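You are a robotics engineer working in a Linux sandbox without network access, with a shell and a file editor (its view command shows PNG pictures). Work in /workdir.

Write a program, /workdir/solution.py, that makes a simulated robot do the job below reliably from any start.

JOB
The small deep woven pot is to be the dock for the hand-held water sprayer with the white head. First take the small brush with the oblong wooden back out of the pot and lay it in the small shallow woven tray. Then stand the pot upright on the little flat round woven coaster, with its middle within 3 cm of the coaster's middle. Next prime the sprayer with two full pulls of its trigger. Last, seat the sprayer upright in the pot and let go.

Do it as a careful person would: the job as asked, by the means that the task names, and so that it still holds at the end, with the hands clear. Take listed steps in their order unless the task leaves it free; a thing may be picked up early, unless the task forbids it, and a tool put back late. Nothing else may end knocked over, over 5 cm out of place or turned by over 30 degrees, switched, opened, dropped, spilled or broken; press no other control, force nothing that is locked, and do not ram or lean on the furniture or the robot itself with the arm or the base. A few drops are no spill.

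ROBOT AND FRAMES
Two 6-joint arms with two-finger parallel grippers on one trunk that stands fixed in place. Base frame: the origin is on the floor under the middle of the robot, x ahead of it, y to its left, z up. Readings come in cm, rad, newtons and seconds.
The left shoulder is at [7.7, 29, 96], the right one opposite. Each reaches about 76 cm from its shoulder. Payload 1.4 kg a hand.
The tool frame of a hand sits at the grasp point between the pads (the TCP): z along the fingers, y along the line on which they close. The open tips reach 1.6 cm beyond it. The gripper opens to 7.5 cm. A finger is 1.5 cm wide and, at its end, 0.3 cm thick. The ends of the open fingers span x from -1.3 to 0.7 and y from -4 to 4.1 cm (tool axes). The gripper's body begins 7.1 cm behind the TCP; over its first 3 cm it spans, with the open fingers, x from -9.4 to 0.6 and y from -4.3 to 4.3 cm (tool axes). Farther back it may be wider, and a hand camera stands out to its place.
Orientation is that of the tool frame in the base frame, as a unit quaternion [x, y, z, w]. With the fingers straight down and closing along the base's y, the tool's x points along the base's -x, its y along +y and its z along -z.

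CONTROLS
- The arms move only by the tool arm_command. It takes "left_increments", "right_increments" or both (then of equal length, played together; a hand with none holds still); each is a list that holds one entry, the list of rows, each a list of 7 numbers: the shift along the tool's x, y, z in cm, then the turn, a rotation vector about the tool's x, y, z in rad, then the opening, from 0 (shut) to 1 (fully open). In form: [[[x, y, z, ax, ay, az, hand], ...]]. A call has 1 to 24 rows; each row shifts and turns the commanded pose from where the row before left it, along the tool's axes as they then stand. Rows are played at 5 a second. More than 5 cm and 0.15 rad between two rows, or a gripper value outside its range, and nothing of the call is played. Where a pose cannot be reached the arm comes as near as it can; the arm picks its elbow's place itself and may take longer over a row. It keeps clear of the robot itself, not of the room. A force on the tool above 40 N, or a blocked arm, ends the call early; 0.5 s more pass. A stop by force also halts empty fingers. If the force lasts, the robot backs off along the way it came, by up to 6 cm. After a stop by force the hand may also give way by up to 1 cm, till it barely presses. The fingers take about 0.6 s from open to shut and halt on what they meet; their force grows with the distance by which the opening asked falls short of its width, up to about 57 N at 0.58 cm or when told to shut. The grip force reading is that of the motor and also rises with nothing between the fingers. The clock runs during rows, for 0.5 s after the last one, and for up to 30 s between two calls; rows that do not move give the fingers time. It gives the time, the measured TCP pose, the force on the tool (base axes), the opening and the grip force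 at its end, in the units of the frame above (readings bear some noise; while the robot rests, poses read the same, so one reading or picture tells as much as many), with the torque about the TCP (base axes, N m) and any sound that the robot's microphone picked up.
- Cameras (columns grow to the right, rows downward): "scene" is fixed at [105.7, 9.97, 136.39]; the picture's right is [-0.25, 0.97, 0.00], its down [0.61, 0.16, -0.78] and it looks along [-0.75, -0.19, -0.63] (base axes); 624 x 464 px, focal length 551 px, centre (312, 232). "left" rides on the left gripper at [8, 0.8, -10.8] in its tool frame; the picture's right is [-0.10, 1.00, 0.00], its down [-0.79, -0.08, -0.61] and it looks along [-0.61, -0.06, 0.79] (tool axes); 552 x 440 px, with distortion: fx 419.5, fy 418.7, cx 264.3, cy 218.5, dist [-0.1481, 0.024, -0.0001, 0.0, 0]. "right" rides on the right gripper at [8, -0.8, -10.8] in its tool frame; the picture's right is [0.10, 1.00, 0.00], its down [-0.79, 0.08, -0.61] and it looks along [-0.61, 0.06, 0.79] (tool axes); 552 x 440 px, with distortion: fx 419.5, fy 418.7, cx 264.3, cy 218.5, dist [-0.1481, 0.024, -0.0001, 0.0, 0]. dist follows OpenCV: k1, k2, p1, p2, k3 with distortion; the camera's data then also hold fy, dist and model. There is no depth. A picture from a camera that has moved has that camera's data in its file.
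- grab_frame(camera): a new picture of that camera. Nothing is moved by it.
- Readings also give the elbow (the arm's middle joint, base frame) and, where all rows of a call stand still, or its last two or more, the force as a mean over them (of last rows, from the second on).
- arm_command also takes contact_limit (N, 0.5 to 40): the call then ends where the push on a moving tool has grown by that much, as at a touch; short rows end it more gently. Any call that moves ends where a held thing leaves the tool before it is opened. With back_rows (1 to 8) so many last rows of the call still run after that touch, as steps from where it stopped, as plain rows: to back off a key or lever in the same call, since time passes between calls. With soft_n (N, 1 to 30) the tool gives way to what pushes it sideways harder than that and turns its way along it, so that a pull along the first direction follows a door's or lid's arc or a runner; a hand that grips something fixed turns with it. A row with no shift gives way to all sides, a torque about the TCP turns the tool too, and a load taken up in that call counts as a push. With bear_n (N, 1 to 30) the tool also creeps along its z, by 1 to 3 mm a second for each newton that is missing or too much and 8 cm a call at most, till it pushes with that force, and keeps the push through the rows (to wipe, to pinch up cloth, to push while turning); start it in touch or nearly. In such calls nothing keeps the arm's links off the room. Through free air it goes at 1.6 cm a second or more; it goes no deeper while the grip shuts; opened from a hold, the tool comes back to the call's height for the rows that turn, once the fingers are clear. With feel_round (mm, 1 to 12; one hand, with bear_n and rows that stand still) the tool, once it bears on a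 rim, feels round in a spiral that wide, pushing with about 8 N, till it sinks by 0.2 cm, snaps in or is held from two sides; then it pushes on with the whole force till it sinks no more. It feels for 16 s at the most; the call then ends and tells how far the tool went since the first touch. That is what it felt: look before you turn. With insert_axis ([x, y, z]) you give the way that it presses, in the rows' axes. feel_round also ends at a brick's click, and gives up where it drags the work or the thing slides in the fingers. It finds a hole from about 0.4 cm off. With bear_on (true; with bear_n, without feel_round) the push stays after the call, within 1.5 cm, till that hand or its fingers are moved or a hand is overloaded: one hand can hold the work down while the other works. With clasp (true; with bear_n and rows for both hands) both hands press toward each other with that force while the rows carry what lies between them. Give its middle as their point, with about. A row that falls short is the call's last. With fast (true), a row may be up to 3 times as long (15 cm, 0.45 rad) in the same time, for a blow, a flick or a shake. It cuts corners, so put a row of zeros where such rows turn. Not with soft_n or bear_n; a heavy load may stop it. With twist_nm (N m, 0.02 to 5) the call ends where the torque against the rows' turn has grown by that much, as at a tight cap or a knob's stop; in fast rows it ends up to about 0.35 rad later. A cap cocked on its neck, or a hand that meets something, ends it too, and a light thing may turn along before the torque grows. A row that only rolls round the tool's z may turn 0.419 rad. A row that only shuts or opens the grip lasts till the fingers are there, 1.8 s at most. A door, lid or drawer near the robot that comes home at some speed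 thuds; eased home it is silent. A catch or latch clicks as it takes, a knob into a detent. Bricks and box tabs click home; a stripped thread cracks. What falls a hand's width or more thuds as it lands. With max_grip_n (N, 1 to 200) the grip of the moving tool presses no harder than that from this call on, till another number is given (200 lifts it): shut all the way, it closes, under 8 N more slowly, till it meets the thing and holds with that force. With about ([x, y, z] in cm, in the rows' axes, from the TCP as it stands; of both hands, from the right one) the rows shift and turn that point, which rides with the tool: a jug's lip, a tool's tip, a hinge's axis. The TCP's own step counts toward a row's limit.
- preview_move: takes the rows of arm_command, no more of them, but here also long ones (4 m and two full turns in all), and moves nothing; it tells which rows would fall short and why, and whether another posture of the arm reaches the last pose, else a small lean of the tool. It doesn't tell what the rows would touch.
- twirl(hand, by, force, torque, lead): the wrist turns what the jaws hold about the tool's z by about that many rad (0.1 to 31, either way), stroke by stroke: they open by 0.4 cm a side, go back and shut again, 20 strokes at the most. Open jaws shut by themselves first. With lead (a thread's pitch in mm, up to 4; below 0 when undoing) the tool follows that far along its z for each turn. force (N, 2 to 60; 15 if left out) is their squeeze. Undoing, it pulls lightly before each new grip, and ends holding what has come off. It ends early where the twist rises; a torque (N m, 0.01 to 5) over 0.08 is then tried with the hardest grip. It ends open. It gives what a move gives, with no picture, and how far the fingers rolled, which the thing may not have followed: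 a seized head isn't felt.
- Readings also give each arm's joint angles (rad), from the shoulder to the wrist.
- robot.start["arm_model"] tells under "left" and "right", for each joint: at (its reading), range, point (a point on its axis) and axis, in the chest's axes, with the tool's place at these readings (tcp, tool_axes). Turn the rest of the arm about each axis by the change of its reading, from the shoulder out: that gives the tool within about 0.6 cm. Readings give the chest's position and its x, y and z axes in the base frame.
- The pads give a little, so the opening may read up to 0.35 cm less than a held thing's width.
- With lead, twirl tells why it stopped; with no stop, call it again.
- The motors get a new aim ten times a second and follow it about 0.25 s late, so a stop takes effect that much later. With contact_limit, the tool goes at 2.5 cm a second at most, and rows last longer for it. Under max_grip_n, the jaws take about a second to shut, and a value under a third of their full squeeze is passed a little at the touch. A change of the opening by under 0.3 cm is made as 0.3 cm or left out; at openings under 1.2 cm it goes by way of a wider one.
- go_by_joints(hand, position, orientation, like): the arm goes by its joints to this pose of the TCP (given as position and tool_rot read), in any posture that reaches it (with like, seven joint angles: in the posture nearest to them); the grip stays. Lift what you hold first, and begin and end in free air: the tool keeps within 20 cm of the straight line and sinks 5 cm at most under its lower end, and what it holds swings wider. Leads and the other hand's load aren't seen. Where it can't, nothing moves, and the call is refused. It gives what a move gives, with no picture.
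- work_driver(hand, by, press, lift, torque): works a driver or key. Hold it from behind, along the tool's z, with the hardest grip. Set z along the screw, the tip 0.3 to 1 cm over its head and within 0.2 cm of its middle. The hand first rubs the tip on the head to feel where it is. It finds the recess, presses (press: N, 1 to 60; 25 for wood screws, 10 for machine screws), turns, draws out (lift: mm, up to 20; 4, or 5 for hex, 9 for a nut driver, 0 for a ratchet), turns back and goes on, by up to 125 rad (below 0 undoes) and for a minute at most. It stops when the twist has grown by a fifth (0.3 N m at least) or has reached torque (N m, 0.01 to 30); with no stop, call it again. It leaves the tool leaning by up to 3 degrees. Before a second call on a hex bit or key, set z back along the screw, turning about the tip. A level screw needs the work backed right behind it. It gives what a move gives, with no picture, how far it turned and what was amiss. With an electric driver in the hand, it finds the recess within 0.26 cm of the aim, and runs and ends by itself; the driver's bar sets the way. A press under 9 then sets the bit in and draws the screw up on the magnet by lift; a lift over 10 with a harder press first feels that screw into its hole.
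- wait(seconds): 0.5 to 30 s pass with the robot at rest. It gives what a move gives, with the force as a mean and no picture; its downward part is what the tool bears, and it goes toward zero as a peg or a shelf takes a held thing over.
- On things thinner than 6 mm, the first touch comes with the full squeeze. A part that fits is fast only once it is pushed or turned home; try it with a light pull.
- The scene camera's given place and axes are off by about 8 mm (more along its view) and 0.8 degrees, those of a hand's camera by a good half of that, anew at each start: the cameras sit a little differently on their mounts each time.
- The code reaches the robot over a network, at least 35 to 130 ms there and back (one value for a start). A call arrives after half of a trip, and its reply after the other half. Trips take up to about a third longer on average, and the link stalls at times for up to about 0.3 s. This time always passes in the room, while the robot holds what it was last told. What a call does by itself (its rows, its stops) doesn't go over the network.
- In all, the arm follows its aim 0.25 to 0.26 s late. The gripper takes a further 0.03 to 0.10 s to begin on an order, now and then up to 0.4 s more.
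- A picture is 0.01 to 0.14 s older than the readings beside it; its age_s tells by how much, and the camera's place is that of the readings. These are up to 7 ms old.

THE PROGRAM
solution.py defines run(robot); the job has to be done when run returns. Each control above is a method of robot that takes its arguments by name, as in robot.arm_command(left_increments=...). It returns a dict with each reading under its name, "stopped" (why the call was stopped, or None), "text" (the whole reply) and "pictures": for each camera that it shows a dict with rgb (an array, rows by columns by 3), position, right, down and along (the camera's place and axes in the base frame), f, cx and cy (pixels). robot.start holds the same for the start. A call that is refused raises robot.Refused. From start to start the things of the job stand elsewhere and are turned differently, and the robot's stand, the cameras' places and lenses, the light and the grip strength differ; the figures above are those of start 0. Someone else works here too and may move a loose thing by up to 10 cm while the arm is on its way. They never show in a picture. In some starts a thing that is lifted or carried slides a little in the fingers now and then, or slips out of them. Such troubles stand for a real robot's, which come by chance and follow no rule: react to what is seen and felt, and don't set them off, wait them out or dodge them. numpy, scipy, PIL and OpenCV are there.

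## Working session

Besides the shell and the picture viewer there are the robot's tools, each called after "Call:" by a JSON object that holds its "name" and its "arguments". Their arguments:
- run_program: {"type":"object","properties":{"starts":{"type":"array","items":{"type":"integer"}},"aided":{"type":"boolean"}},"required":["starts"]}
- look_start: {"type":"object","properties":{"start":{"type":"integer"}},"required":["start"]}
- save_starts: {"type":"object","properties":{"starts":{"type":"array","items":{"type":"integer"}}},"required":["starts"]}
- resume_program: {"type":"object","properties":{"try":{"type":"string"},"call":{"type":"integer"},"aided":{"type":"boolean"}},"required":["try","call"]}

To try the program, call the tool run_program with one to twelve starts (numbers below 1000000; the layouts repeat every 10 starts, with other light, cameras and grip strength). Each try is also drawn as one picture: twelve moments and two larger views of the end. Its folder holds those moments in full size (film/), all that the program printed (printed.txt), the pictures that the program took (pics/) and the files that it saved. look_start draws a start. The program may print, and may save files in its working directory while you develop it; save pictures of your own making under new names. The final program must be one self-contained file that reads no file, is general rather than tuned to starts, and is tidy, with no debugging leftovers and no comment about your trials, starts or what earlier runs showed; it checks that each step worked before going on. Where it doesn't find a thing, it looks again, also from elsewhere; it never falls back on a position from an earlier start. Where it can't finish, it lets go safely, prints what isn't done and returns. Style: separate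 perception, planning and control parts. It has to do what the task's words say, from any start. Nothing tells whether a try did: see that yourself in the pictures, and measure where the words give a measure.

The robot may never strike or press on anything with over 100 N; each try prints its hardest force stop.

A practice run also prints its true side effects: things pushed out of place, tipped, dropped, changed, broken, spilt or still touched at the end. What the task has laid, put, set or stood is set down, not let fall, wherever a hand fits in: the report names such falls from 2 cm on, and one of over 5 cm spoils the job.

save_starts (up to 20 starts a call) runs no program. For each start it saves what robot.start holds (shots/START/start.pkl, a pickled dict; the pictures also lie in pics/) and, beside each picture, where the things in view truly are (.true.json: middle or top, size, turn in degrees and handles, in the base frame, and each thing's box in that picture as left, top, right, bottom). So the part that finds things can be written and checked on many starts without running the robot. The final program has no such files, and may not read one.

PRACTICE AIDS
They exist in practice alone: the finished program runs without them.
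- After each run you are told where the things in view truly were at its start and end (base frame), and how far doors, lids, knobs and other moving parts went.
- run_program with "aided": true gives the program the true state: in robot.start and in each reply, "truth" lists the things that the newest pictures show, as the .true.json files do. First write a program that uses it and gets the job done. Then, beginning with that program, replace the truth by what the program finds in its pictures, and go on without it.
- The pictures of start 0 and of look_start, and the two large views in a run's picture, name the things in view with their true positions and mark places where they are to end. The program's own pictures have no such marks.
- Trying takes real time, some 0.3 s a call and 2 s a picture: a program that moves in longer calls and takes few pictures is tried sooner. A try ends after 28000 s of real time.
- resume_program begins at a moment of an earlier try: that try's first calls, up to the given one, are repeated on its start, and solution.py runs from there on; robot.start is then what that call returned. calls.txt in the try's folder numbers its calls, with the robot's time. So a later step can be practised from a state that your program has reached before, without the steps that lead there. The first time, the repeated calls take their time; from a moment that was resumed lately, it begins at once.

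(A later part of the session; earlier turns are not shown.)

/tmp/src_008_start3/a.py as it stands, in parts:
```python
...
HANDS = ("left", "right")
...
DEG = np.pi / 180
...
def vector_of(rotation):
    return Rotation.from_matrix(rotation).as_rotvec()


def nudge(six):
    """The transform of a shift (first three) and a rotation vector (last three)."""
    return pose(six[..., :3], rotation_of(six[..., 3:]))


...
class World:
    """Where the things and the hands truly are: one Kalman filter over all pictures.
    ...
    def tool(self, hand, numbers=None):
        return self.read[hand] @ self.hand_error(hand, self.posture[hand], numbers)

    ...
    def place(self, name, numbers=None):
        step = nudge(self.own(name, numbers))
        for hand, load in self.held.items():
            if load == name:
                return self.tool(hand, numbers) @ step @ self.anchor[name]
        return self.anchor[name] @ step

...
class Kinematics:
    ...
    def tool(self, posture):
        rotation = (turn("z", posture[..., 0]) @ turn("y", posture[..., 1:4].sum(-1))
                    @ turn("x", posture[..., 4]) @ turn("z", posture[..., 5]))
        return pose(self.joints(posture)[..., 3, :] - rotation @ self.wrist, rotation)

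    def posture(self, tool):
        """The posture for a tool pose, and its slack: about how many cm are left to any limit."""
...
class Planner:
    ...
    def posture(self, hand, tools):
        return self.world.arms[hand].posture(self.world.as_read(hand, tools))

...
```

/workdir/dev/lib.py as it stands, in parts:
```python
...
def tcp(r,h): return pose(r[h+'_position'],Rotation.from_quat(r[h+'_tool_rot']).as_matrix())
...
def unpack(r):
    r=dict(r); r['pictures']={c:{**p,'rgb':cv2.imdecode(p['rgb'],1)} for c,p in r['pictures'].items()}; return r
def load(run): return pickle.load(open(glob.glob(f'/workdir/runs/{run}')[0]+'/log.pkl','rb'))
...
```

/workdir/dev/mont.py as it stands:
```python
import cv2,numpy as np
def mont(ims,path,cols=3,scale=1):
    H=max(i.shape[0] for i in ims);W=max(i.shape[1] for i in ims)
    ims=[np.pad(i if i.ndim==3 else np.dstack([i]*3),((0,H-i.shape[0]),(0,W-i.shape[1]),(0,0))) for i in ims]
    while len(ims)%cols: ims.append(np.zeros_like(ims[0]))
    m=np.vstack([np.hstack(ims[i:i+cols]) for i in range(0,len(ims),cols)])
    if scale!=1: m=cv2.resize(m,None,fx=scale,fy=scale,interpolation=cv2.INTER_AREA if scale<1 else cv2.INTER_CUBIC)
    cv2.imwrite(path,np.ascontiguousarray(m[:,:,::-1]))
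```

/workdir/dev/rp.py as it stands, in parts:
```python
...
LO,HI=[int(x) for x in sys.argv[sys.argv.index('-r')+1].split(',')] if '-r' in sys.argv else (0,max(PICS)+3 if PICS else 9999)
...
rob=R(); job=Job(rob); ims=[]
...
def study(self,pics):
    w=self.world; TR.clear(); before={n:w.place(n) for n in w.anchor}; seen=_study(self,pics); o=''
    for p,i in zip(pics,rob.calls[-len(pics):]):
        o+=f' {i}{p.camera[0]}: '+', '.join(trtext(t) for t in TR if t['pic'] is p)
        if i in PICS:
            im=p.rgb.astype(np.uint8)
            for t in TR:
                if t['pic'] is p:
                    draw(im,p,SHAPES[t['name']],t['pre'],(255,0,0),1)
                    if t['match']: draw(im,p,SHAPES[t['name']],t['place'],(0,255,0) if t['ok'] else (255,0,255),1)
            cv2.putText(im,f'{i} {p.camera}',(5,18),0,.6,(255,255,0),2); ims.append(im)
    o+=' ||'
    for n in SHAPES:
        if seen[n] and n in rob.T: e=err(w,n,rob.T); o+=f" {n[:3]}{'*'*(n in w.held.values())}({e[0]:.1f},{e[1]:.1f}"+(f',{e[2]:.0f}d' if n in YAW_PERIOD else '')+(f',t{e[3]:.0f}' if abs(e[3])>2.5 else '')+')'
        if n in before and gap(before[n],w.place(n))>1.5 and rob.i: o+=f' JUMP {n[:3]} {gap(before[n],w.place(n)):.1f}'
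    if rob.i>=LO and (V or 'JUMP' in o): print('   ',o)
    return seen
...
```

```bash
cd /workdir/dev; cat > ld.py <<'E'
"""cumulative command lead around sprayer lifts: ld.py GLOB [lo hi]"""
from lib import *
for d in sorted(glob.glob(f'/workdir/runs/{sys.argv[1]}*')):
    L=pickle.load(open(d+'/log.pkl','rb')); cmd={h:tcp(L[0][2],h) for h in HANDS}; print(os.path.basename(d)); k0=0
    for i,(n,k,r) in enumerate(L):
        if n!='arm_command' or 'refused' in r: continue
        h='left' if 'left_increments' in k else 'right'
        for row in k[h+'_increments'][0]: cmd[h]=cmd[h]@nudge(np.array(row[:6]))
        m=tcp(r,h); e=(cmd[h]-m)[:3,3]; a=vector_of(cmd[h][:3,:3]@m[:3,:3].T)/DEG
        held=r[h+'_finger_force']>20 and 3.3<r[h+'_opening']<3.9 and m[2,3]>85
        k0=k0+1 if held else 0
        if (len(sys.argv)>2 and int(sys.argv[2])<=i<=int(sys.argv[3])) or (len(sys.argv)==2 and 0<k0<7):
            print(f"{i:3d} {h[0]} n{len(k[h+'_increments'][0])} at{np.round(m[:3,3],1)} lead{np.round(e,1)} rot{np.round(a)} F{np.round(r[h+'_ft_force']).astype(int)} T{np.round(r[h+'_torque'],1)}",'STOP' if r['stopped'] else '','REACH' if 'out of reach' in r['text'] else '')
        if r['stopped'] or 'out of reach' in r['text']: cmd[h]=m
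E
python ld.py 008_start3 60 147 2>&1 | tail -70; python - <<'E' 2>&1 | tail -30
import pickle
L=pickle.load(open('/workdir/runs/008_start3/log.pkl','rb'))
for i in (95,96,97,98,99,100,101,115): print(i,L[i][2]['right_joint angles'],L[i][2]['clock'])
print(L[99][2]['text']); print(L[115][2]['text'][:700])
E
```

```text
008_start3
 60 r n2 at[ 71.9 -10.2  80.4] lead[ 0.  -0.1 -0. ] rot[-0. -0. -0.] F[-1  0  0] T[ 0.   0.1 -0. ]  
 61 r n1 at[ 71.9 -10.   80.4] lead[ 0.1 -0.2 -0.3] rot[-0. -0. -0.] F[-16  -5   3] T[ 0.1 -0.1  0.1]  
 62 r n4 at[ 72.1 -10.   80.5] lead[-0.  -0.1 -0.5] rot[-1.  0.  0.] F[-8 -2  2] T[ 0.1 -0.   0. ]  
 63 r n7 at[ 66.3 -12.   85.8] lead[0.2 0.  1.1] rot[ 0. -1.  0.] F[ 9  2 -2] T[ 0.   0.1 -0. ]  
 67 l n4 at[30.8 34.8 97. ] lead[-0.   0.1  0. ] rot[ 0. -0.  0.] F[2 5 2] T[-0.1  0.  -0.1]  
 68 r n18 at[54.9 -3.6 98.3] lead[-0.1 -0.1  0.6] rot[ 0. -1.  0.] F[ 5  4 -2] T[-0.1  0.1  0. ]  
 69 r n18 at[49.4  8.5 90.7] lead[ 0.2 -0.1 -0.1] rot[ 0. -0.  0.] F[-3 -3  3] T[-0.1  0.1 -0. ]  
 70 r n2 at[49.4  8.5 90.7] lead[ 0.2 -0.1 -0.1] rot[ 0. -0.  0.] F[-2 -4  2] T[-0.1  0.  -0. ]  
 71 r n1 at[49.8  8.5 90.2] lead[ 0.2 -0.1 -0.5] rot[ 0.  0. -0.] F[-5 -7  4] T[ 0.  0. -0.]  
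 74 r n3 at[53.6  8.6 90.1] lead[ 0.1  0.  -0.7] rot[-0.  0.  0.] F[-5 -4  2] T[ 0.  -0.  -0.1]  
 76 r n2 at[55.9  8.7 89.8] lead[ 0.2  0.  -0.6] rot[-0.  0.  0.] F[-5 -5  3] T[ 0. -0. -0.]  
 78 r n5 at[59.2  9.  89.8] lead[ 0.2 -0.1 -0.3] rot[-0.  0.  0.] F[-6 -6  4] T[-0.   0.  -0.1]  
 79 r n4 at[59.3  8.8 89.8] lead[ 0.1  0.1 -0.3] rot[1. 0. 0.] F[-3 -3  2] T[-0.1 -0.  -0. ]  
 80 r n8 at[59.3  9.  89.8] lead[ 0.1 -0.  -0.4] rot[0. 0. 0.] F[-2 -2  1] T[-0. -0. -0.]  
 81 r n4 at[59.4  8.8 89.9] lead[-0.   0.1 -0.4] rot[0. 0. 0.] F[-3 -3  2] T[-0.2 -0.  -0. ]  
 82 r n8 at[59.3  9.  89.9] lead[ 0.  -0.  -0.5] rot[-0.  0.  0.] F[-3 -4  1] T[-0.1  0.  -0. ]  
 83 r n8 at[50.2  8.1 88.6] lead[-0.1  0.1  0.8] rot[ 1. -1. -0.] F[ 6  6 -5] T[-0.1  0.1  0.1]  
 85 r n18 at[50.8  2.8 92.2] lead[ 0.2  0.  -0.4] rot[-0.  0.  0.] F[-3 -1  3] T[ 0.  0. -0.]  
 86 r n3 at[52.8  2.  90.4] lead[ 0.1 -0.2 -0.6] rot[-1.  0.  0.] F[-1  0  0] T[ 0.  -0.  -0.1]  
 87 r n2 at[52.8  1.9 90.3] lead[ 0.  -0.1 -0.6] rot[-1.  0.  0.] F[-3 -1  3] T[ 0. -0. -0.]  
 90 r n3 at[56.1  4.4 90.5] lead[-0.   0.2 -0.7] rot[-0.  0. -0.] F[-6 -4  2] T[ 0.1 -0.1 -0. ]  
 92 r n2 at[57.4  6.5 90.3] lead[ 0.   0.2 -0.6] rot[-0.  0. -0.] F[-5 -4  2] T[-0.  0.  0.]  
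 94 r n5 at[59.9  8.6 90.6] lead[-0.1  0.3 -0.6] rot[-0.  0.  0.] F[-7 -5  0] T[ 0.1 -0.1  0. ]  
 95 r n2 at[59.6  9.2 90.9] lead[ 0.2 -0.3 -1. ] rot[-1.  0. -1.] F[-4 -2  3] T[-0.1  0.2  0.1]  
 96 r n2 at[59.6  9.3 91.1] lead[ 0.1 -0.3  0.3] rot[-1.  0. -1.] F[ 4  2 -4] T[ 0.3 -0.2  0.1]  
 97 r n2 at[59.5  9.  91.2] lead[ 0.2 -0.1  1.7] rot[ 0. -2. -0.] F[ 6  3 -4] T[ 0.3 -0.2  0.1]  
 98 r n2 at[59.3  8.9 91.2] lead[0.5 0.3 3.1] rot[ 2. -4.  0.] F[ 9  6 -6] T[ 0.2 -0.1 -0. ]  
 99 r n2 at[59.2  8.9 91. ] lead[0.9 0.5 4.9] rot[ 4. -6. -0.] F[ 0  1 -2] T[ 0.1  0.  -0. ] STOP 
100 r n5 at[59.1  8.7 91. ] lead[0.4 0.1 2.1] rot[ 2. -3. -0.] F[ 4  3 -2] T[-0.   0.2  0. ]  
101 r n3 at[59.2  8.5 90.9] lead[0.9 0.2 4.2] rot[ 4. -6. -0.] F[-1  0  0] T[ 0.  0. -0.] STOP 
102 r n5 at[56.9  6.2 91. ] lead[0.1 0.3 2.2] rot[ 2. -2. -0.] F[ 6  4 -4] T[-0.1  0.1 -0. ]  
103 r n6 at[53.5  3.2 91.6] lead[0.1 0.4 3.5] rot[ 3. -4. -0.] F[ 7  4 -6] T[-0.  0.  0.]  
104 r n5 at[50.   0.1 92.8] lead[0.  0.3 3.2] rot[ 4. -4. -0.] F[ 3  2 -6] T[-0.   0.   0.1]  
108 r n2 at[49.7  0.6 94.3] lead[0.  0.2 1.7] rot[ 3. -2.  0.] F[ 0 -1  2] T[-0.2  0.1  0.1]  
109 r n2 at[49.5  0.5 92.6] lead[0.2 0.2 1.7] rot[ 3. -2. -0.] F[0 0 0] T[-0.  0.  0.]  
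110 r n2 at[49.5  0.3 91.1] lead[0.4 0.3 2.1] rot[ 3. -2. -0.] F[ 0  1 -5] T[ 0.  -0.1  0. ]  
111 r n1 at[49.7  0.5 90.9] lead[0.5 0.2 2. ] rot[ 3. -3. -0.] F[-4 -2  1] T[-0. -0.  0.]  
112 r n2 at[49.8  0.5 90.7] lead[0.4 0.2 1.5] rot[ 3. -2. -0.] F[-3 -3  1] T[-0.1  0.1  0.1]  
113 r n3 at[49.8  0.6 90.6] lead[ 0.  -0.  -0.1] rot[-0.  0.  0.] F[-2 -2  4] T[-0.1  0.3  0. ]  
114 r n4 at[49.8  0.6 90.7] lead[-0.  -0.  -0.1] rot[ 0.  1. -0.] F[-1 -2  3] T[-0.   0.1  0. ]  
115 r n7 at[44.  -0.6 90. ] lead[-3.1 -0.5  0.1] rot[1. 0. 0.] F[ 2  1 -2] T[-0.  0.  0.]  REACH
117 l n3 at[30.7 34.5 96.1] lead[ 0.2 -0.   0.3] rot[ 0. -1. -0.] F[-3 -4 -3] T[0.1 0.  0.1]  
118 r n4 at[41.2 -1.2 90. ] lead[ 0.1 -0.1 -0.3] rot[-0.  0.  0.] F[ 2  2 -1] T[-0.   0.   0.1]  
119 r n2 at[41.2 -1.2 90. ] lead[ 0.1 -0.1 -0.3] rot[-0.  0. -0.] F[ 2  2 -2] T[0.  0.  0.1]  
122 r n3 at[44.9 -0.7 90.6] lead[ 0.3 -0.2 -1.2] rot[-1.  1.  0.] F[-5 -4  4] T[ 0.1 -0.1 -0.1]  
123 r n1 at[45.  -0.9 89.8] lead[ 0.3 -0.2 -1.2] rot[-1.  1.  0.] F[-4 -3  3] T[0. 0. 0.]  
125 r n2 at[47.3 -0.7 89.9] lead[ 0.4 -0.3 -1.3] rot[-2.  1. -0.] F[-4 -3  2] T[ 0.1 -0.1 -0.1]  
127 r n5 at[50.7 -0.7 89.8] lead[ 0.5 -0.1 -1.3] rot[-2.  1.  0.] F[-4 -3  2] T[ 0.1 -0.1  0. ]  
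128 r n2 at[50.8 -0.6 89.8] lead[ 0.4 -0.2 -1.3] rot[-2.  1.  0.] F[-3 -1  1] T[ 0.1 -0.1  0. ]  
129 r n2 at[50.7 -0.6 90. ] lead[ 0.5 -0.2 -0. ] rot[-1.  0.  0.] F[ 3  3 -5] T[ 0.2 -0.2 -0. ]  
130 r n2 at[50.6 -0.8 90.1] lead[ 0.7 -0.   1.4] rot[ 1. -2. -0.] F[ 2  3 -5] T[-0. -0. -0.]  
131 r n2 at[50.6 -0.9 90.4] lead[0.8 0.3 2.6] rot[ 3. -4. -0.] F[ 2  2 -3] T[0.  0.1 0. ]  
132 r n2 at[50.7 -0.7 91.4] lead[0.9 0.4 2.9] rot[ 4. -4. -1.] F[ 2  2 -8] T[ 0.  -0.1  0. ]  
133 r n5 at[54.8 -1.7 93.5] lead[1.2 0.3 1.7] rot[ 2. -3. -0.] F[-7 -5  0] T[ 0.1 -0.1 -0. ]  
134 r n5 at[58.5 -2.4 94.4] lead[1.1 0.3 3.6] rot[ 3. -5.  0.] F[-1 -1 -6] T[ 0.1 -0.1 -0. ]  
135 r n6 at[63.  -3.6 99.8] lead[0.9 0.4 2.3] rot[ 2. -4. -0.] F[-6 -3 -2] T[ 0.1 -0.1 -0. ]  
136 r n5 at[68.2 -4.8 98.6] lead[1.  0.2 2.5] rot[ 1. -4.  0.] F[-7 -3 -2] T[ 0.1 -0.1 -0.1]  
137 r n1 at[69.4 -5.  99. ] lead[0.9 0.1 2.3] rot[ 1. -4.  0.] F[-9 -4 -3] T[ 0.1 -0.1  0. ]  
141 r n1 at[69.5 -5.3 98.9] lead[0.7 0.  2.2] rot[ 2. -5. -0.] F[1 0 0] T[-0.   0.1  0.1]  
142 r n7 at[69.  -5.6 92.1] lead[0.9 0.  2.1] rot[ 2. -5. -0.] F[-4 -1  1] T[-0.1  0.1  0.1]  
143 r n2 at[69.2 -5.5 91.2] lead[1.  0.1 2.2] rot[ 1. -5. -1.] F[-7 -3  1] T[-0.   0.   0.1]  
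144 r n2 at[69.4 -5.4 91.1] lead[0.9 0.1 1.6] rot[ 1. -4. -1.] F[-6 -2  1] T[-0.1  0.1 -0. ]  
145 r n5 at[69.3 -5.4 90.9] lead[ 0.4 -0.2 -1.5] rot[-2.  1. -0.] F[-7 -2  2] T[ 0.1  0.1 -0. ]  
146 r n4 at[69.3 -5.4 90.9] lead[ 0.4 -0.2 -1.5] rot[-1.  1. -0.] F[-5 -2  3] T[ 0.1 -0.  -0. ]  
147 r n7 at[60.6 -8.2 89.1] lead[0.3 0.2 0.2] rot[-0. -0.  0.] F[ 5  2 -4] T[-0.   0.1  0. ]  
right_tool_rot: [-0.299, 0.671, 0.25, 0.631]
right_ft_force: [0.3, 0.7, -1.5]
right_torque: [0.09, 0.0, -0.02]
right_opening: 3.6
right_finger_force: 50.0
right_joint angles: [0.583, 0.892, 0.0, 1.573, -0.813, 1.358, -0.059]
right_elbow: [24.79, -17.6, 112.59]
right joints allow a turn about the tool's z of: [2.094, -1.92]
chest position: [0.01, -0.02, 96.0]
chest axes: [[1.0, 0.0, 0.0], [0.0, 1.0, 0.0], [0.0, 0.0, 1.0]]
stops so far: 1
stopped in row 2 (right hand): the arm was blocked; the commanded pose is now the measured one
clock: 150.3
left_position: [30.7, 34.77, 96.91]
left_tool_rot: [0.365, 0.881, -0.084, 0.288]
left_ft_force: [0.0, -0.4, -0.6]
left_torque: [0.01, 0.02, -0.03]
left_opening: 7.52
left_finger_force: 0.0
left_joint angles: [-0.389, -0.316, 0.0, 2.168, 0.963, 1.045, -1.086]
left_elbow: [0.31, 27.6, 121.1]
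right_position: [44.03, -0.61, 90.05]
right_tool_rot: [-0.045, 0.692, 0.116, 0.711]
right_ft_force: [1.5, 1.0, -2.5]
right_torque: [-0.05, 0.0, 0.05]
right_opening: 4.88
right_finger_force: 0.1
right_joint angles: [0.859, 0.632, 0.0, 2.414, -1.522, 2.203, 0.068]
right_elbow: [17.52, -16.7, 117.28]
right hand out of reach, approached as far as the arm can: row 6 (row 6: joint 4 at its end (1 is
```

```bash
cd /workdir/dev; cat > ld2.py <<'E'
"""joint-wise command lead: ld2.py RUN lo hi"""
from lib import *
L=load(sys.argv[1]); w=World(unpack(L[0][2])); cmd={h:tcp(L[0][2],h) for h in HANDS}
print(w.arms['right'].limits.T, w.arms['right'].links, w.arms['right'].wrist)
for i,(n,k,r) in enumerate(L):
    if n!='arm_command' or 'refused' in r: continue
    h='left' if 'left_increments' in k else 'right'
    for row in k[h+'_increments'][0]: cmd[h]=cmd[h]@nudge(np.array(row[:6]))
    m=tcp(r,h); a=w.arms[h]
    if int(sys.argv[2])<=i<=int(sys.argv[3]):
        q=a.posture(m)[0]; print(i,h[0],np.round(m[:3,3],1),'q',np.round(q/DEG,1),'lead',np.round((a.posture(cmd[h])[0]-q)/DEG,1),np.round((cmd[h]-m)[2,3],1),'STOP' if r['stopped'] else '')
    if r['stopped'] or 'out of reach' in r['text']: cmd[h]=m
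E
python ld2.py 008_start3 94 104 2>&1 | tail -20;  python ld2.py 008_start3 127 137 2>&1 | tail -11; python ld.py '00[78]_start[0-9]' 2>&1 | grep -v "n[5-9] \|n1[0-9] " | awk '{print}' | cut -c1-110 | tail -80
```

```text
[[-1.6  -1.54  0.24 -1.54 -1.54 -2.06]
 [ 1.6   2.06  3.05  1.54  1.54  2.06]] [26.4  25.23  7.4 ] [ -4.39   0.01 -16.62]
94 r [59.9  8.6 90.6] q [ 33.1  53.2  89.8 -50.9 -11.1  -4.2] lead [ 0.3  1.  -0.6  0.  -0.1  0.1] -0.6 
95 r [59.6  9.2 90.9] q [ 33.4  53.3  89.4 -51.1 -12.   -3.2] lead [-0.   0.9 -0.2  0.3  0.8 -0.9] -1.0 
96 r [59.6  9.3 91.1] q [ 33.5  53.   89.3 -50.7 -11.7  -3.2] lead [-0.1 -0.9 -0.   1.9  0.5 -0.9] 0.3 
97 r [59.5  9.  91.2] q [ 33.4  51.6  89.6 -47.3 -11.6  -3.3] lead [-0.1 -1.5 -0.2  0.5  0.1 -0.9] 1.7 
98 r [59.3  8.9 91.2] q [ 33.4  50.9  90.  -46.6 -11.7  -3.6] lead [-0.1 -1.6 -1.  -1.5 -0.2 -0.5] 3.1 
99 r [59.2  8.9 91. ] q [ 33.4  51.1  90.  -46.5 -12.2  -3.4] lead [ 0.  -1.8 -1.9 -3.3  0.  -0.4] 4.9 STOP
100 r [59.1  8.7 91. ] q [ 33.3  49.9  90.1 -43.3 -12.   -3.5] lead [-0.1 -1.  -0.1 -2.3  0.3 -0.3] 2.1 
101 r [59.2  8.5 90.9] q [ 33.4  50.   90.5 -44.1 -11.2  -4.3] lead [-0.3 -1.1 -0.9 -5.5 -0.  -0.1] 4.2 STOP
102 r [56.9  6.2 91. ] q [ 35.2  43.4 101.2 -46.6  -1.7  -2.8] lead [ 0.2 -1.7 -0.1 -0.9  0.3  0.2] 2.2 
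103 r [53.5  3.2 91.6] q [ 39.5  36.9 114.  -54.2  15.8  -0.7] lead [ 0.3 -2.6  0.3 -2.9  0.3  0.1] 3.5 
104 r [50.   0.1 92.8] q [ 44.2  32.5 124.  -63.9  33.4   0.6] lead [ 0.3 -2.7  0.1 -2.3  0.5  0.2] 3.2 
127 r [50.7 -0.7 89.8] q [ 44.2  38.3 122.  -66.   38.8   4.5] lead [-0.6  2.  -1.1  0.5 -0.8 -0.8] -1.3 
128 r [50.8 -0.6 89.8] q [ 44.1  38.5 121.8 -66.2  38.5   4.4] lead [-0.5  1.8 -0.9  0.8 -0.5 -0.7] -1.3 
129 r [50.7 -0.6 90. ] q [ 44.2  37.2 121.6 -63.4  38.6   4.5] lead [-0.6  0.3 -0.7  0.7 -0.6 -0.8] -0.0 
130 r [50.6 -0.8 90.1] q [ 44.   36.1 121.8 -61.3  37.9   4.3] lead [-0.5 -0.6 -0.9 -0.9 -0.  -0.6] 1.4 
131 r [50.6 -0.9 90.4] q [ 44.   35.5 121.8 -60.4  38.4   4.3] lead [-0.4 -0.9 -1.1 -3.3  0.1 -0.4] 2.6 
132 r [50.7 -0.7 91.4] q [ 44.1  34.9 121.8 -61.9  38.3   4.4] lead [-0.3 -0.8 -1.4 -3.7  0.2 -0.3] 2.9 
133 r [54.8 -1.7 93.5] q [ 38.6  35.2 116.3 -58.8  31.    3.9] lead [-0.6  1.2 -2.5 -2.9 -0.5 -0.5] 1.7 
134 r [58.5 -2.4 94.4] q [ 34.3  36.3 107.9 -48.9  24.6   2.6] lead [-0.5 -0.8 -2.3 -3.  -0.6 -0.8] 3.6 
135 r [63.  -3.6 99.8] q [ 29.2  36.1  97.3 -41.7  17.    1.1] lead [-0.1  0.8 -2.5 -3.  -0.1 -0.5] 2.3 
136 r [68.2 -4.8 98.6] q [ 24.4  44.9  84.  -36.4   9.6   0.3] lead [-0.1  0.7 -2.9 -2.5 -0.2 -0.8] 2.5 
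137 r [69.4 -5.  99. ] q [ 23.6  46.7  79.9 -34.4   8.4  -0.6] lead [-0.3  0.9 -2.7 -2.7 -0.6 -0.9] 2.3 
007_start0
 99 r n2 at[53.  12.8 86.9] lead[-0.1  0.  -0.6] rot[-0.  0.  0.] F[-3 -3  1] T[ 0.  -0.   0.1]  
100 r n2 at[53.  12.7 87.1] lead[-0.   0.   0.8] rot[-0. -0.  0.] F[ 2  1 -4] T[ 0.2 -0.1  0. ]  
101 r n2 at[52.9 12.6 87.1] lead[0.1 0.2 2.2] rot[ 1. -2.  0.] F[ 3  2 -5] T[ 0.2 -0.1  0. ]  
102 r n2 at[52.8 12.6 87.2] lead[0.4 0.4 3.7] rot[ 3. -4. -0.] F[ 4  3 -8] T[ 0.2 -0.1  0. ]  
103 r n2 at[52.8 12.6 87.6] lead[0.6 0.6 4.9] rot[ 5. -6. -0.] F[ 2  0 -4] T[-0.   0.2  0.1]  
007_start1
141 r n2 at[51.2 19.2 86.5] lead[ 0.2  0.2 -0.6] rot[-0. -0. -0.] F[-2 -3  2] T[0. 0. 0.]  
142 r n2 at[51.2 19.2 86.6] lead[0.1 0.3 0.9] rot[-0. -0.  0.] F[ 1  1 -4] T[ 0.3 -0.1  0. ]  
143 r n2 at[51.1 19.1 86.7] lead[0.2 0.4 2.2] rot[ 1. -2.  0.] F[ 4  4 -7] T[ 0.2 -0.1  0. ]  
144 r n2 at[50.9 18.9 86.7] lead[0.4 0.7 3.8] rot[ 3. -4.  0.] F[ 5  2 -6] T[ 0.1 -0.1 -0. ]  
145 r n2 at[51.  19.  87.5] lead[0.5 0.8 4.6] rot[ 4. -6.  0.] F[-1 -1 -5] T[ 0.1 -0.  -0. ]  
146 r n2 at[51.1 19.1 88.2] lead[0.5 0.8 4.9] rot[ 5. -6.  0.] F[-1 -1 -4] T[-0.  0. -0.]  
007_start2
115 r n2 at[60.1  4.5 88.3] lead[ 0.1  0.1 -0.8] rot[-0.  1. -1.] F[-4 -3  2] T[-0.1  0.1  0. ]  
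116 r n2 at[60.2  4.5 88.5] lead[0.  0.1 0.6] rot[-0.  0. -1.] F[ 2  1 -3] T[ 0.2 -0.2  0.1]  
117 r n2 at[60.1  4.3 88.6] lead[0.1 0.2 1.9] rot[ 1. -2. -0.] F[ 5  2 -4] T[ 0.1 -0.2  0. ]  
118 r n2 at[59.9  4.4 88.7] lead[0.2 0.4 3.4] rot[ 2. -4.  0.] F[ 2  1 -5] T[-0.  -0.1 -0.1]  
119 r n2 at[59.9  4.4 88.8] lead[0.5 0.5 4.8] rot[ 3. -6.  1.] F[ 0  1 -6] T[-0.  -0.1 -0. ]  
120 r n2 at[60.1  4.5 89.9] lead[0.5 0.5 5.1] rot[ 4. -7.  1.] F[-2  0 -7] T[ 0. -0. -0.]  
007_start3
007_start4
 95 r n2 at[60.9  7.7 86.7] lead[ 0.   0.3 -0.7] rot[-0.  0.  0.] F[-3 -2  2] T[0.  0.  0.1]  
 96 r n2 at[60.9  7.6 86.8] lead[-0.   0.3  0.7] rot[-0. -0.  0.] F[ 3  2 -3] T[ 0.2 -0.2  0.1]  
 97 r n2 at[60.7  7.5 86.8] lead[0.2 0.4 2.1] rot[ 1. -2.  0.] F[ 4  1 -7] T[ 0.1 -0.2  0. ]  
 98 r n2 at[60.6  7.5 86.9] lead[0.4 0.5 3.7] rot[ 2. -4.  0.] F[ 0  0 -4] T[ 0.2 -0.1 -0. ]  
 99 r n2 at[60.6  7.6 87.2] lead[0.7 0.6 4.8] rot[ 4. -6.  0.] F[ 1  0 -5] T[ 0.1 -0.1  0. ]  
100 r n2 at[60.7  7.7 88.2] lead[0.8 0.5 5.3] rot[ 4. -7.  0.] F[ 4  2 -6] T[-0.   0.1 -0. ]  
007_start5
007_start6
100 r n2 at[67.9  7.4 87.6] lead[ 0.  -0.1 -0.9] rot[-0.  1. -0.] F[-3 -2  2] T[-0.1  0.   0. ]  
101 r n2 at[67.9  7.4 87.7] lead[ 0.  -0.1  0.5] rot[-0.  1. -0.] F[ 8  4 -4] T[ 0.1 -0.2  0.1]  
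102 r n2 at[67.8  7.2 87.9] lead[0.1 0.  1.9] rot[ 0. -1. -0.] F[ 7  3 -6] T[ 0.1 -0.3  0.1]  
103 r n2 at[67.7  7.2 87.9] lead[0.3 0.2 3.4] rot[ 2. -3.  0.] F[ 1  0 -4] T[ 0.1 -0.2  0. ]  
104 r n2 at[67.7  7.2 88. ] lead[0.5 0.4 4.8] rot[ 3. -5.  0.] F[-6 -2 -5] T[ 0.  -0.2  0. ]  
105 r n2 at[68.   7.3 89.1] lead[0.4 0.4 5.1] rot[ 3. -6.  0.] F[-10  -4  -2] T[ 0.  -0.1 -0.1]  
007_start7
007_start8
007_start9
138 r n2 at[59.3 18.9 87.5] lead[-0.1  0.1 -0.9] rot[-0.  0.  0.] F[-11  -9   4] T[-0.1 -0.  -0. ]  
139 r n2 at[59.3 18.9 87.6] lead[-0.1  0.1  0.4] rot[-0.  0. -0.] F[ 2  1 -2] T[ 0.2 -0.1  0. ]  
140 r n2 at[59.1 18.8 87.8] lead[0.  0.3 1.7] rot[ 1. -1. -0.] F[12  9 -6] T[ 0.1 -0.1  0.1]  
141 r n2 at[59.1 18.7 87.8] lead[0.2 0.5 3.2] rot[ 2. -3. -0.] F[ 4  2 -4] T[ 0.1 -0.2  0. ]  
142 r n2 at[59.1 18.8 87.8] lead[0.4 0.5 4.7] rot[ 4. -4.  0.] F[-6 -4 -3] T[ 0.1 -0.2  0. ]  
143 r n2 at[59.2 18.9 88.5] lead[0.4 0.6 5.5] rot[ 5. -6.  0.] F[-8 -5 -3] T[ 0.1 -0.1 -0.1]  
008_start3
 95 r n2 at[59.6  9.2 90.9] lead[ 0.2 -0.3 -1. ] rot[-1.  0. -1.] F[-4 -2  3] T[-0.1  0.2  0.1]  
 96 r n2 at[59.6  9.3 91.1] lead[ 0.1 -0.3  0.3] rot[-1.  0. -1.] F[ 4  2 -4] T[ 0.3 -0.2  0.1]  
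 97 r n2 at[59.5  9.  91.2] lead[ 0.2 -0.1  1.7] rot[ 0. -2. -0.] F[ 6  3 -4] T[ 0.3 -0.2  0.1]  
 98 r n2 at[59.3  8.9 91.2] lead[0.5 0.3 3.1] rot[ 2. -4.  0.] F[ 9  6 -6] T[ 0.2 -0.1 -0. ]  
 99 r n2 at[59.2  8.9 91. ] lead[0.9 0.5 4.9] rot[ 4. -6. -0.] F[ 0  1 -2] T[ 0.1  0.  -0. ] STOP 
128 r n2 at[50.8 -0.6 89.8] lead[ 0.4 -0.2 -1.3] rot[-2.  1.  0.] F[-3 -1  1] T[ 0.1 -0.1  0. ]  
129 r n2 at[50.7 -0.6 90. ] lead[ 0.5 -0.2 -0. ] rot[-1.  0.  0.] F[ 3  3 -5] T[ 0.2 -0.2 -0. ]  
130 r n2 at[50.6 -0.8 90.1] lead[ 0.7 -0.   1.4] rot[ 1. -2. -0.] F[ 2  3 -5] T[-0. -0. -0.]  
131 r n2 at[50.6 -0.9 90.4] lead[0.8 0.3 2.6] rot[ 3. -4. -0.] F[ 2  2 -3] T[0.  0.1 0. ]  
132 r n2 at[50.7 -0.7 91.4] lead[0.9 0.4 2.9] rot[ 4. -4. -1.] F[ 2  2 -8] T[ 0.  -0.1  0. ]  
008_start5
 96 l n2 at[60.9 33.2 87.3] lead[ 0.2 -0.  -0.5] rot[-0.  1. -0.] F[-3  0  2] T[ 0.   0.1 -0. ]  
 97 l n2 at[60.7 33.1 87.4] lead[0.3 0.  0.9] rot[-0. -1. -0.] F[ 2  0 -5] T[ 0.1 -0.2  0. ]  
 98 l n2 at[60.4 33.1 87.4] lead[0.8 0.1 2.4] rot[-0. -4.  0.] F[ 4  0 -3] T[ 0.  -0.   0.1]  
 99 l n2 at[60.6 33.1 87.7] lead[1.1 0.1 3.7] rot[-0. -7.  1.] F[ 4  0 -6] T[ 0. -0.  0.]  
100 l n2 at[60.8 33.2 89. ] lead[ 1.2 -0.   3.8] rot[-1. -7.  0.] F[ 2  0 -2] T[-0.   0.1  0. ]  
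008_start7
136 r n2 at[62.8 15.  88.7] lead[-0.2  0.2 -1. ] rot[-0.  1.  0.] F[-3 -3  3] T[-0.1  0.1  0. ]  
137 r n2 at[62.9 15.  88.8] lead[-0.2  0.2  0.4] rot[-0.  1.  0.] F[ 2  0 -2] T[ 0.1 -0.1  0. ]  
138 r n2 at[62.7 14.9 88.8] lead[-0.1  0.3  1.8] rot[ 0. -1.  0.] F[ 3  1 -3] T[ 0.2 -0.2  0. ]  
139 r n2 at[62.7 14.8 88.9] lead[0.1 0.5 3.3] rot[ 2. -3.  0.] F[ 6  4 -6] T[ 0.2 -0.1 -0. ]  
140 r n2 at[62.6 14.8 89. ] lead[0.3 0.6 4.7] rot[ 3. -5.  1.] F[ 6  4 -5] T[ 0.1 -0.   0. ]  
141 r n2 at[62.7 14.9 89.6] lead[0.5 0.7 5.6] rot[ 4. -7.  0.] F[-6 -3 -4] T[-0.   0.1 -0. ]  
008_start8
104 r n2 at[57.2 21.8 88.9] lead[-0.2  0.  -0.6] rot[-0.  0. -0.] F[-5 -4  2] T[-0.  0.  0.]  
105 r n2 at[57.2 21.8 89.1] lead[-0.2 -0.   0.7] rot[-0.  0. -0.] F[ 8  6 -4] T[ 0.2 -0.1  0.1]  
106 r n2 at[57.  21.7 89.2] lead[-0.1  0.1  2.1] rot[ 1. -1.  0.] F[14 11 -6] T[ 0.2 -0.1  0. ]  
107 r n2 at[57.  21.6 89.2] lead[0.1 0.4 3.6] rot[ 2. -3.  0.] F[ 7  4 -7] T[ 0.2 -0.1  0. ]  
108 r n2 at[56.9 21.6 89.2] lead[0.3 0.5 5.1] rot[ 4. -5.  0.] F[ 0 -1 -5] T[ 0.2 -0.1 -0. ]  
109 r n2 at[57.  21.7 90.4] lead[0.4 0.7 5.5] rot[ 5. -6.  0.] F[-3 -3 -4] T[ 0.1 -0.  -0. ]  
```

```bash
cd /workdir/dev; python - <<'E' 2>&1 | tail -40
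import pickle
L=pickle.load(open('/workdir/runs/008_start3/log.pkl','rb'))
for i in list(range(93,106))+list(range(127,135)):
    r=L[i][2]
    t=[t for t in r.get('truth',[]) if t['name']=='water sprayer']
    print(i,r.get('clock'),r.get('right_position'),r.get('right_joint angles'),[(x['centre'],x.get('tilt'),x['foot_top_z']) for x in t])
E
python hz.py 008 2>&1 | tail -30
```

```text
93 None None None [([60.9, 7.5, 79.8], 0, [72.0, 87.6])]
94 123.9 [59.92, 8.62, 90.56] [0.578, 0.929, 0.0, 1.569, -0.888, 1.377, -0.072] [([60.9, 7.6, 79.8], 0, [72.0, 87.6])]
95 125.8 [59.64, 9.22, 90.9] [0.583, 0.929, 0.0, 1.56, -0.89, 1.363, -0.056] [([61.3, 7.1, 80.2], 10, [71.7, 88.6])]
96 126.8 [59.64, 9.27, 91.1] [0.585, 0.925, 0.0, 1.559, -0.885, 1.365, -0.056] [([61.3, 7.1, 80.2], 10, [71.7, 88.6])]
97 127.7 [59.49, 8.99, 91.15] [0.583, 0.901, 0.0, 1.564, -0.827, 1.368, -0.058] [([60.7, 6.6, 80.2], 10, [71.8, 88.6])]
98 128.7 [59.34, 8.86, 91.22] [0.583, 0.888, 0.0, 1.571, -0.813, 1.367, -0.063] [([60.5, 6.4, 80.2], 10, [71.8, 88.6])]
99 130.1 [59.23, 8.93, 90.98] [0.583, 0.892, 0.0, 1.573, -0.813, 1.358, -0.059] [([60.4, 6.5, 80.2], 10, [71.8, 88.6])]
100 132.3 [59.06, 8.71, 91.03] [0.581, 0.869, 0.0, 1.573, -0.756, 1.361, -0.061] [([59.8, 6.2, 80.2], 11, [71.9, 88.5])]
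101 134.0 [59.18, 8.49, 90.93] [0.581, 0.873, 0.0, 1.58, -0.77, 1.375, -0.073] [([60.1, 5.8, 80.2], 12, [71.8, 88.6])]
102 135.7 [56.86, 6.2, 91.02] [0.614, 0.757, 0.0, 1.765, -0.812, 1.541, -0.049] [([57.4, 3.1, 80.3], 14, [71.9, 88.7])]
103 137.5 [53.46, 3.16, 91.57] [0.688, 0.642, 0.0, 1.991, -0.949, 1.845, -0.01] [([54.0, 0.2, 80.8], 14, [72.3, 89.3])]
104 139.0 [50.04, 0.06, 92.8] [0.771, 0.569, 0.0, 2.166, -1.119, 2.154, 0.01] [([51.0, -2.4, 82.2], 12, [73.6, 90.7])]
105 None None None [([51.0, -2.4, 82.2], 12, [73.6, 90.7])]
127 162.1 [50.71, -0.72, 89.81] [0.77, 0.667, 0.0, 2.131, -1.152, 2.246, 0.079] [([52.0, -1.3, 79.8], 0, [72.0, 87.6])]
128 163.3 [50.81, -0.62, 89.83] [0.77, 0.672, 0.0, 2.124, -1.155, 2.244, 0.077] [([52.0, -1.8, 80.0], 4, [71.9, 88.1])]
129 164.2 [50.72, -0.64, 90.03] [0.77, 0.649, 0.0, 2.122, -1.107, 2.241, 0.079] [([51.7, -1.9, 80.0], 5, [71.9, 88.1])]
130 165.2 [50.59, -0.76, 90.1] [0.768, 0.628, 0.0, 2.128, -1.068, 2.232, 0.075] [([51.4, -2.2, 80.1], 7, [71.9, 88.2])]
131 166.1 [50.6, -0.91, 90.35] [0.768, 0.62, 0.0, 2.126, -1.056, 2.239, 0.075] [([51.3, -2.3, 80.3], 7, [72.1, 88.4])]
132 167.1 [50.73, -0.7, 91.44] [0.77, 0.609, 0.0, 2.126, -1.08, 2.239, 0.077] [([51.7, -1.9, 81.2], 5, [73.2, 89.3])]
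133 169.0 [54.78, -1.71, 93.52] [0.674, 0.616, 0.0, 2.03, -1.028, 2.114, 0.068] [([55.9, -2.5, 83.3], 3, [75.4, 91.3])]
134 170.5 [58.48, -2.39, 94.43] [0.599, 0.634, 0.0, 1.885, -0.857, 2.0, 0.045] [([59.0, -3.4, 84.0], 6, [75.9, 92.2])]
008_start3 153 calls 
   54 pot in hand [ 0.7 -0.  -0. ] tilt 4->4 o0.52 foot 72.6 
   99 stopped in row 2 (right hand): the arm was blocked; the commanded pose 
   101 stopped in row 3 (right hand): the arm was blocked; the commanded pose
008_start5 121 calls
008_start7 163 calls 
   67 pot moved [-1.4 -0.3  0. ] since 66 tilt 0->0 yaw -102.0->-115.0 hand 9 
   101 pot moved [-0.9 -0.7  0. ] since 100 tilt 0->0 yaw -147.0->-150.0 hand 12 
   121 sprayer moved [-1.6  0.9 -0.2] since 120 tilt 5->0 yaw -90.0->-57.0 hand 8 
   156 sprayer moved [-0.9 -1.5  0. ] since 155 tilt 0->0 yaw -76.0->-109.0 hand 10
008_start8 132 calls 
   67 pot (was held) moved [-0.4 -0.3 -1. ] since 66 tilt 2->0 yaw -98.0->-98.0 hand 6 
   83 sprayer moved [-0.1  1.   0.2] since 82 tilt 0->4 yaw -90.0->-89.0 hand 7 
   87 sprayer moved [-1.9  0.9 -0.3] since 86 tilt 6->0 yaw -88.0->-51.0 hand 8 
   119 sprayer in hand [-0.1 -0.2 -0.1] tilt 9->1 o3.55 foot 80.2
```

```bash
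cd /workdir/dev; python rp.py 008_start3 -p 89,91,93,105,106,107 2>&1 | tail -5
```

```text
Trying to seat the sprayer in the pot: the right arm was stopped in row 2 (right hand): the arm was blocked; the commanded pose is now the measured one
Putting the sprayer aside: the right arm was stopped in row 3 (right hand): the arm was blocked; the commanded pose is now the measured one
     105s: tra 60/1.00, pot 60/1.00, bru 60/1.00, spr 73/0.82 106r: spr 27/0.79 107l: tra XX 0/0.00, pot 39/0.65, spr 122/0.98 || tra(-1.2,0.3) pot(-0.9,0.2) bru(-1.0,0.4,-1d) spr*(-1.6,0.2,4d,t-5) JUMP spr 2.4
```

View /workdir/view/a.png

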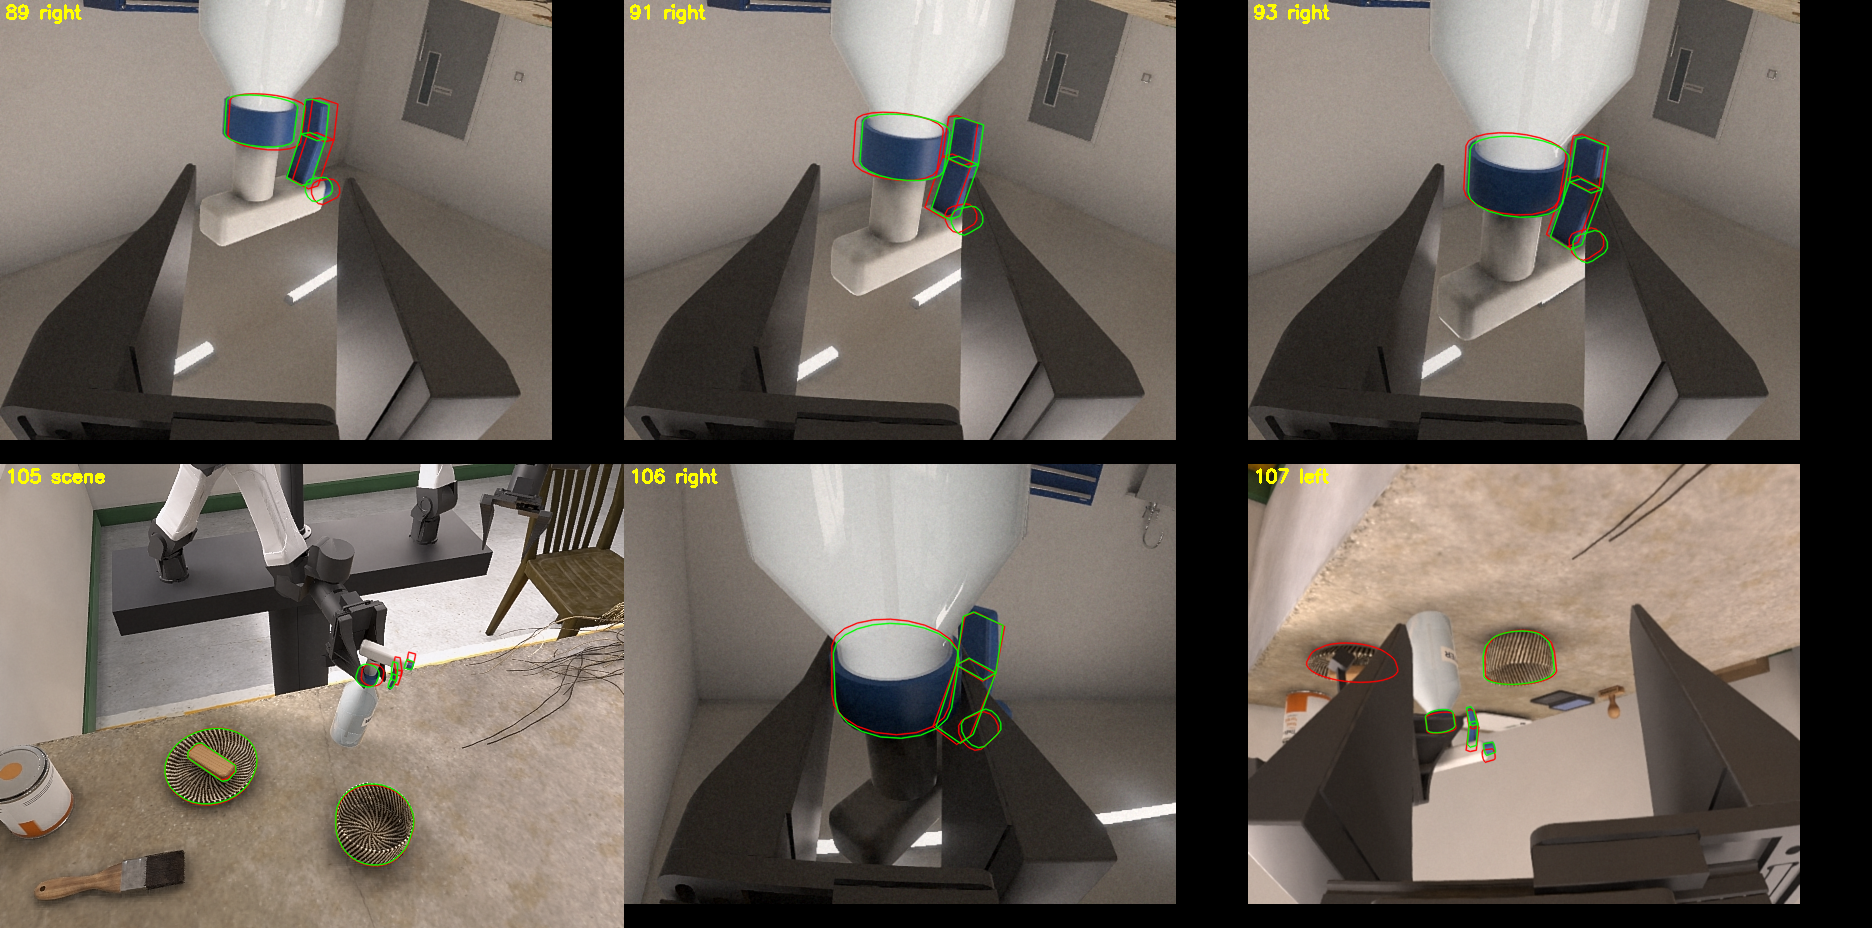

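```bash
cd /workdir/dev; python - <<'E'
s=open('rp.py').read()
s=s.replace("    if rob.i>=LO and (V or 'JUMP' in o): print('   ',o)","""    if '-t' in sys.argv:
        for p in pics:
            h=p.camera
            if h in HANDS:
                for n in ('sprayer','pot','brush'):
                    if n in w.anchor and h in seen[n] and np.linalg.norm((w.place(n)-w.tool(h))[:2,3])<12:
                        t=inv(w.place(n))@w.tool(h); z=t[:3,2]; o+=f'\\n        {h} in {n}: {np.round(t[:3,3],1)} az {np.arctan2(z[1],z[0])/DEG:.0f} tilt {np.arccos(-z[2])/DEG:.0f} roll {np.arcsin(t[2,1])/DEG:.0f}'
    if rob.i>=LO and (V or 'JUMP' in o): print('   ',o)""")
open('rp.py','w').write(s)
E
python rp.py 008_start3 -v -t -r 85,150 2>&1 | grep -v "^ *[0-9]* [rl] " | cut -c1-150 | tail -40
```

```text
     88s: tra 60/1.00, pot 60/1.00, bru 60/1.00, spr 113/0.95 89r: spr 140/0.99 || tra(-1.2,0.4) pot(-0.9,0.4) bru(-1.0,0.5,-1d) spr(-1.2,0.8,1d)
        right in sprayer: [-6.1  7.5 15.2] az -50 tilt 82 roll -0
     91r: spr 94/0.96 || spr(-1.2,0.8,1d)
        right in sprayer: [-4.   4.  15.3] az -50 tilt 81 roll -0
     93r: spr 75/0.88 || spr(-1.2,0.9,1d)
        right in sprayer: [-2.1  2.5 15. ] az -50 tilt 82 roll 0
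Trying to seat the sprayer in the pot: the right arm was stopped in row 2 (right hand): the arm was blocked; the commanded pose is now the measured on
Putting the sprayer aside: the right arm was stopped in row 3 (right hand): the arm was blocked; the commanded pose is now the measured one
     105s: tra 60/1.00, pot 60/1.00, bru 60/1.00, spr 73/0.82 106r: spr 27/0.79 107l: tra XX 0/0.00, pot 39/0.65, spr 122/0.98 || tra(-1.2,0.3) pot(-0
        right in sprayer: [ 0.1 -0.1 15.2] az -48 tilt 87 roll 4
     116s: tra 60/1.00, pot 60/1.00, bru 59/0.98, spr 125/0.92 || tra(-1.2,0.4) pot(-0.9,0.3) bru(-1.0,0.5,-1d) spr(-1.5,0.8,3d)
     120s: tra 60/1.00, pot 60/1.00, bru 60/1.00, spr 126/0.93 121r: spr 126/0.95 || tra(-1.2,0.4) pot(-0.9,0.3) bru(-1.0,0.5,-1d) spr(-1.3,0.8,2d)
        right in sprayer: [-6.   7.2 15.5] az -49 tilt 82 roll 0
     124r: spr 114/0.95 || spr(-1.3,0.7,1d)
        right in sprayer: [-3.6  4.4 15.3] az -49 tilt 82 roll -0
     126r: spr 90/0.94 || spr(-1.3,0.7,1d)
        right in sprayer: [-2.   2.7 15.3] az -50 tilt 82 roll 0
     138s: tra 60/1.00, pot 47/1.00, bru 58/0.97, spr 90/0.84 139r: spr 36/1.00 140l: tra 26/0.70, pot XX 15/0.54, bru 56/0.93 || tra(-1.2,0.4) pot(-1
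        right in sprayer: [-0. -0. 15.] az -51 tilt 85 roll 2
     148r: spr 116/0.97 || spr(-0.9,0.7,1d)
        right in sprayer: [-6.1  7.4 13.2] az -54 tilt 83 roll 1
     149s: tra 60/1.00, pot 47/1.00, bru 60/1.00, spr 117/0.97 || tra(-1.2,0.4) pot(-1.0,0.3) bru(-1.0,0.6,-1d) spr(-1.2,0.5,1d)
```

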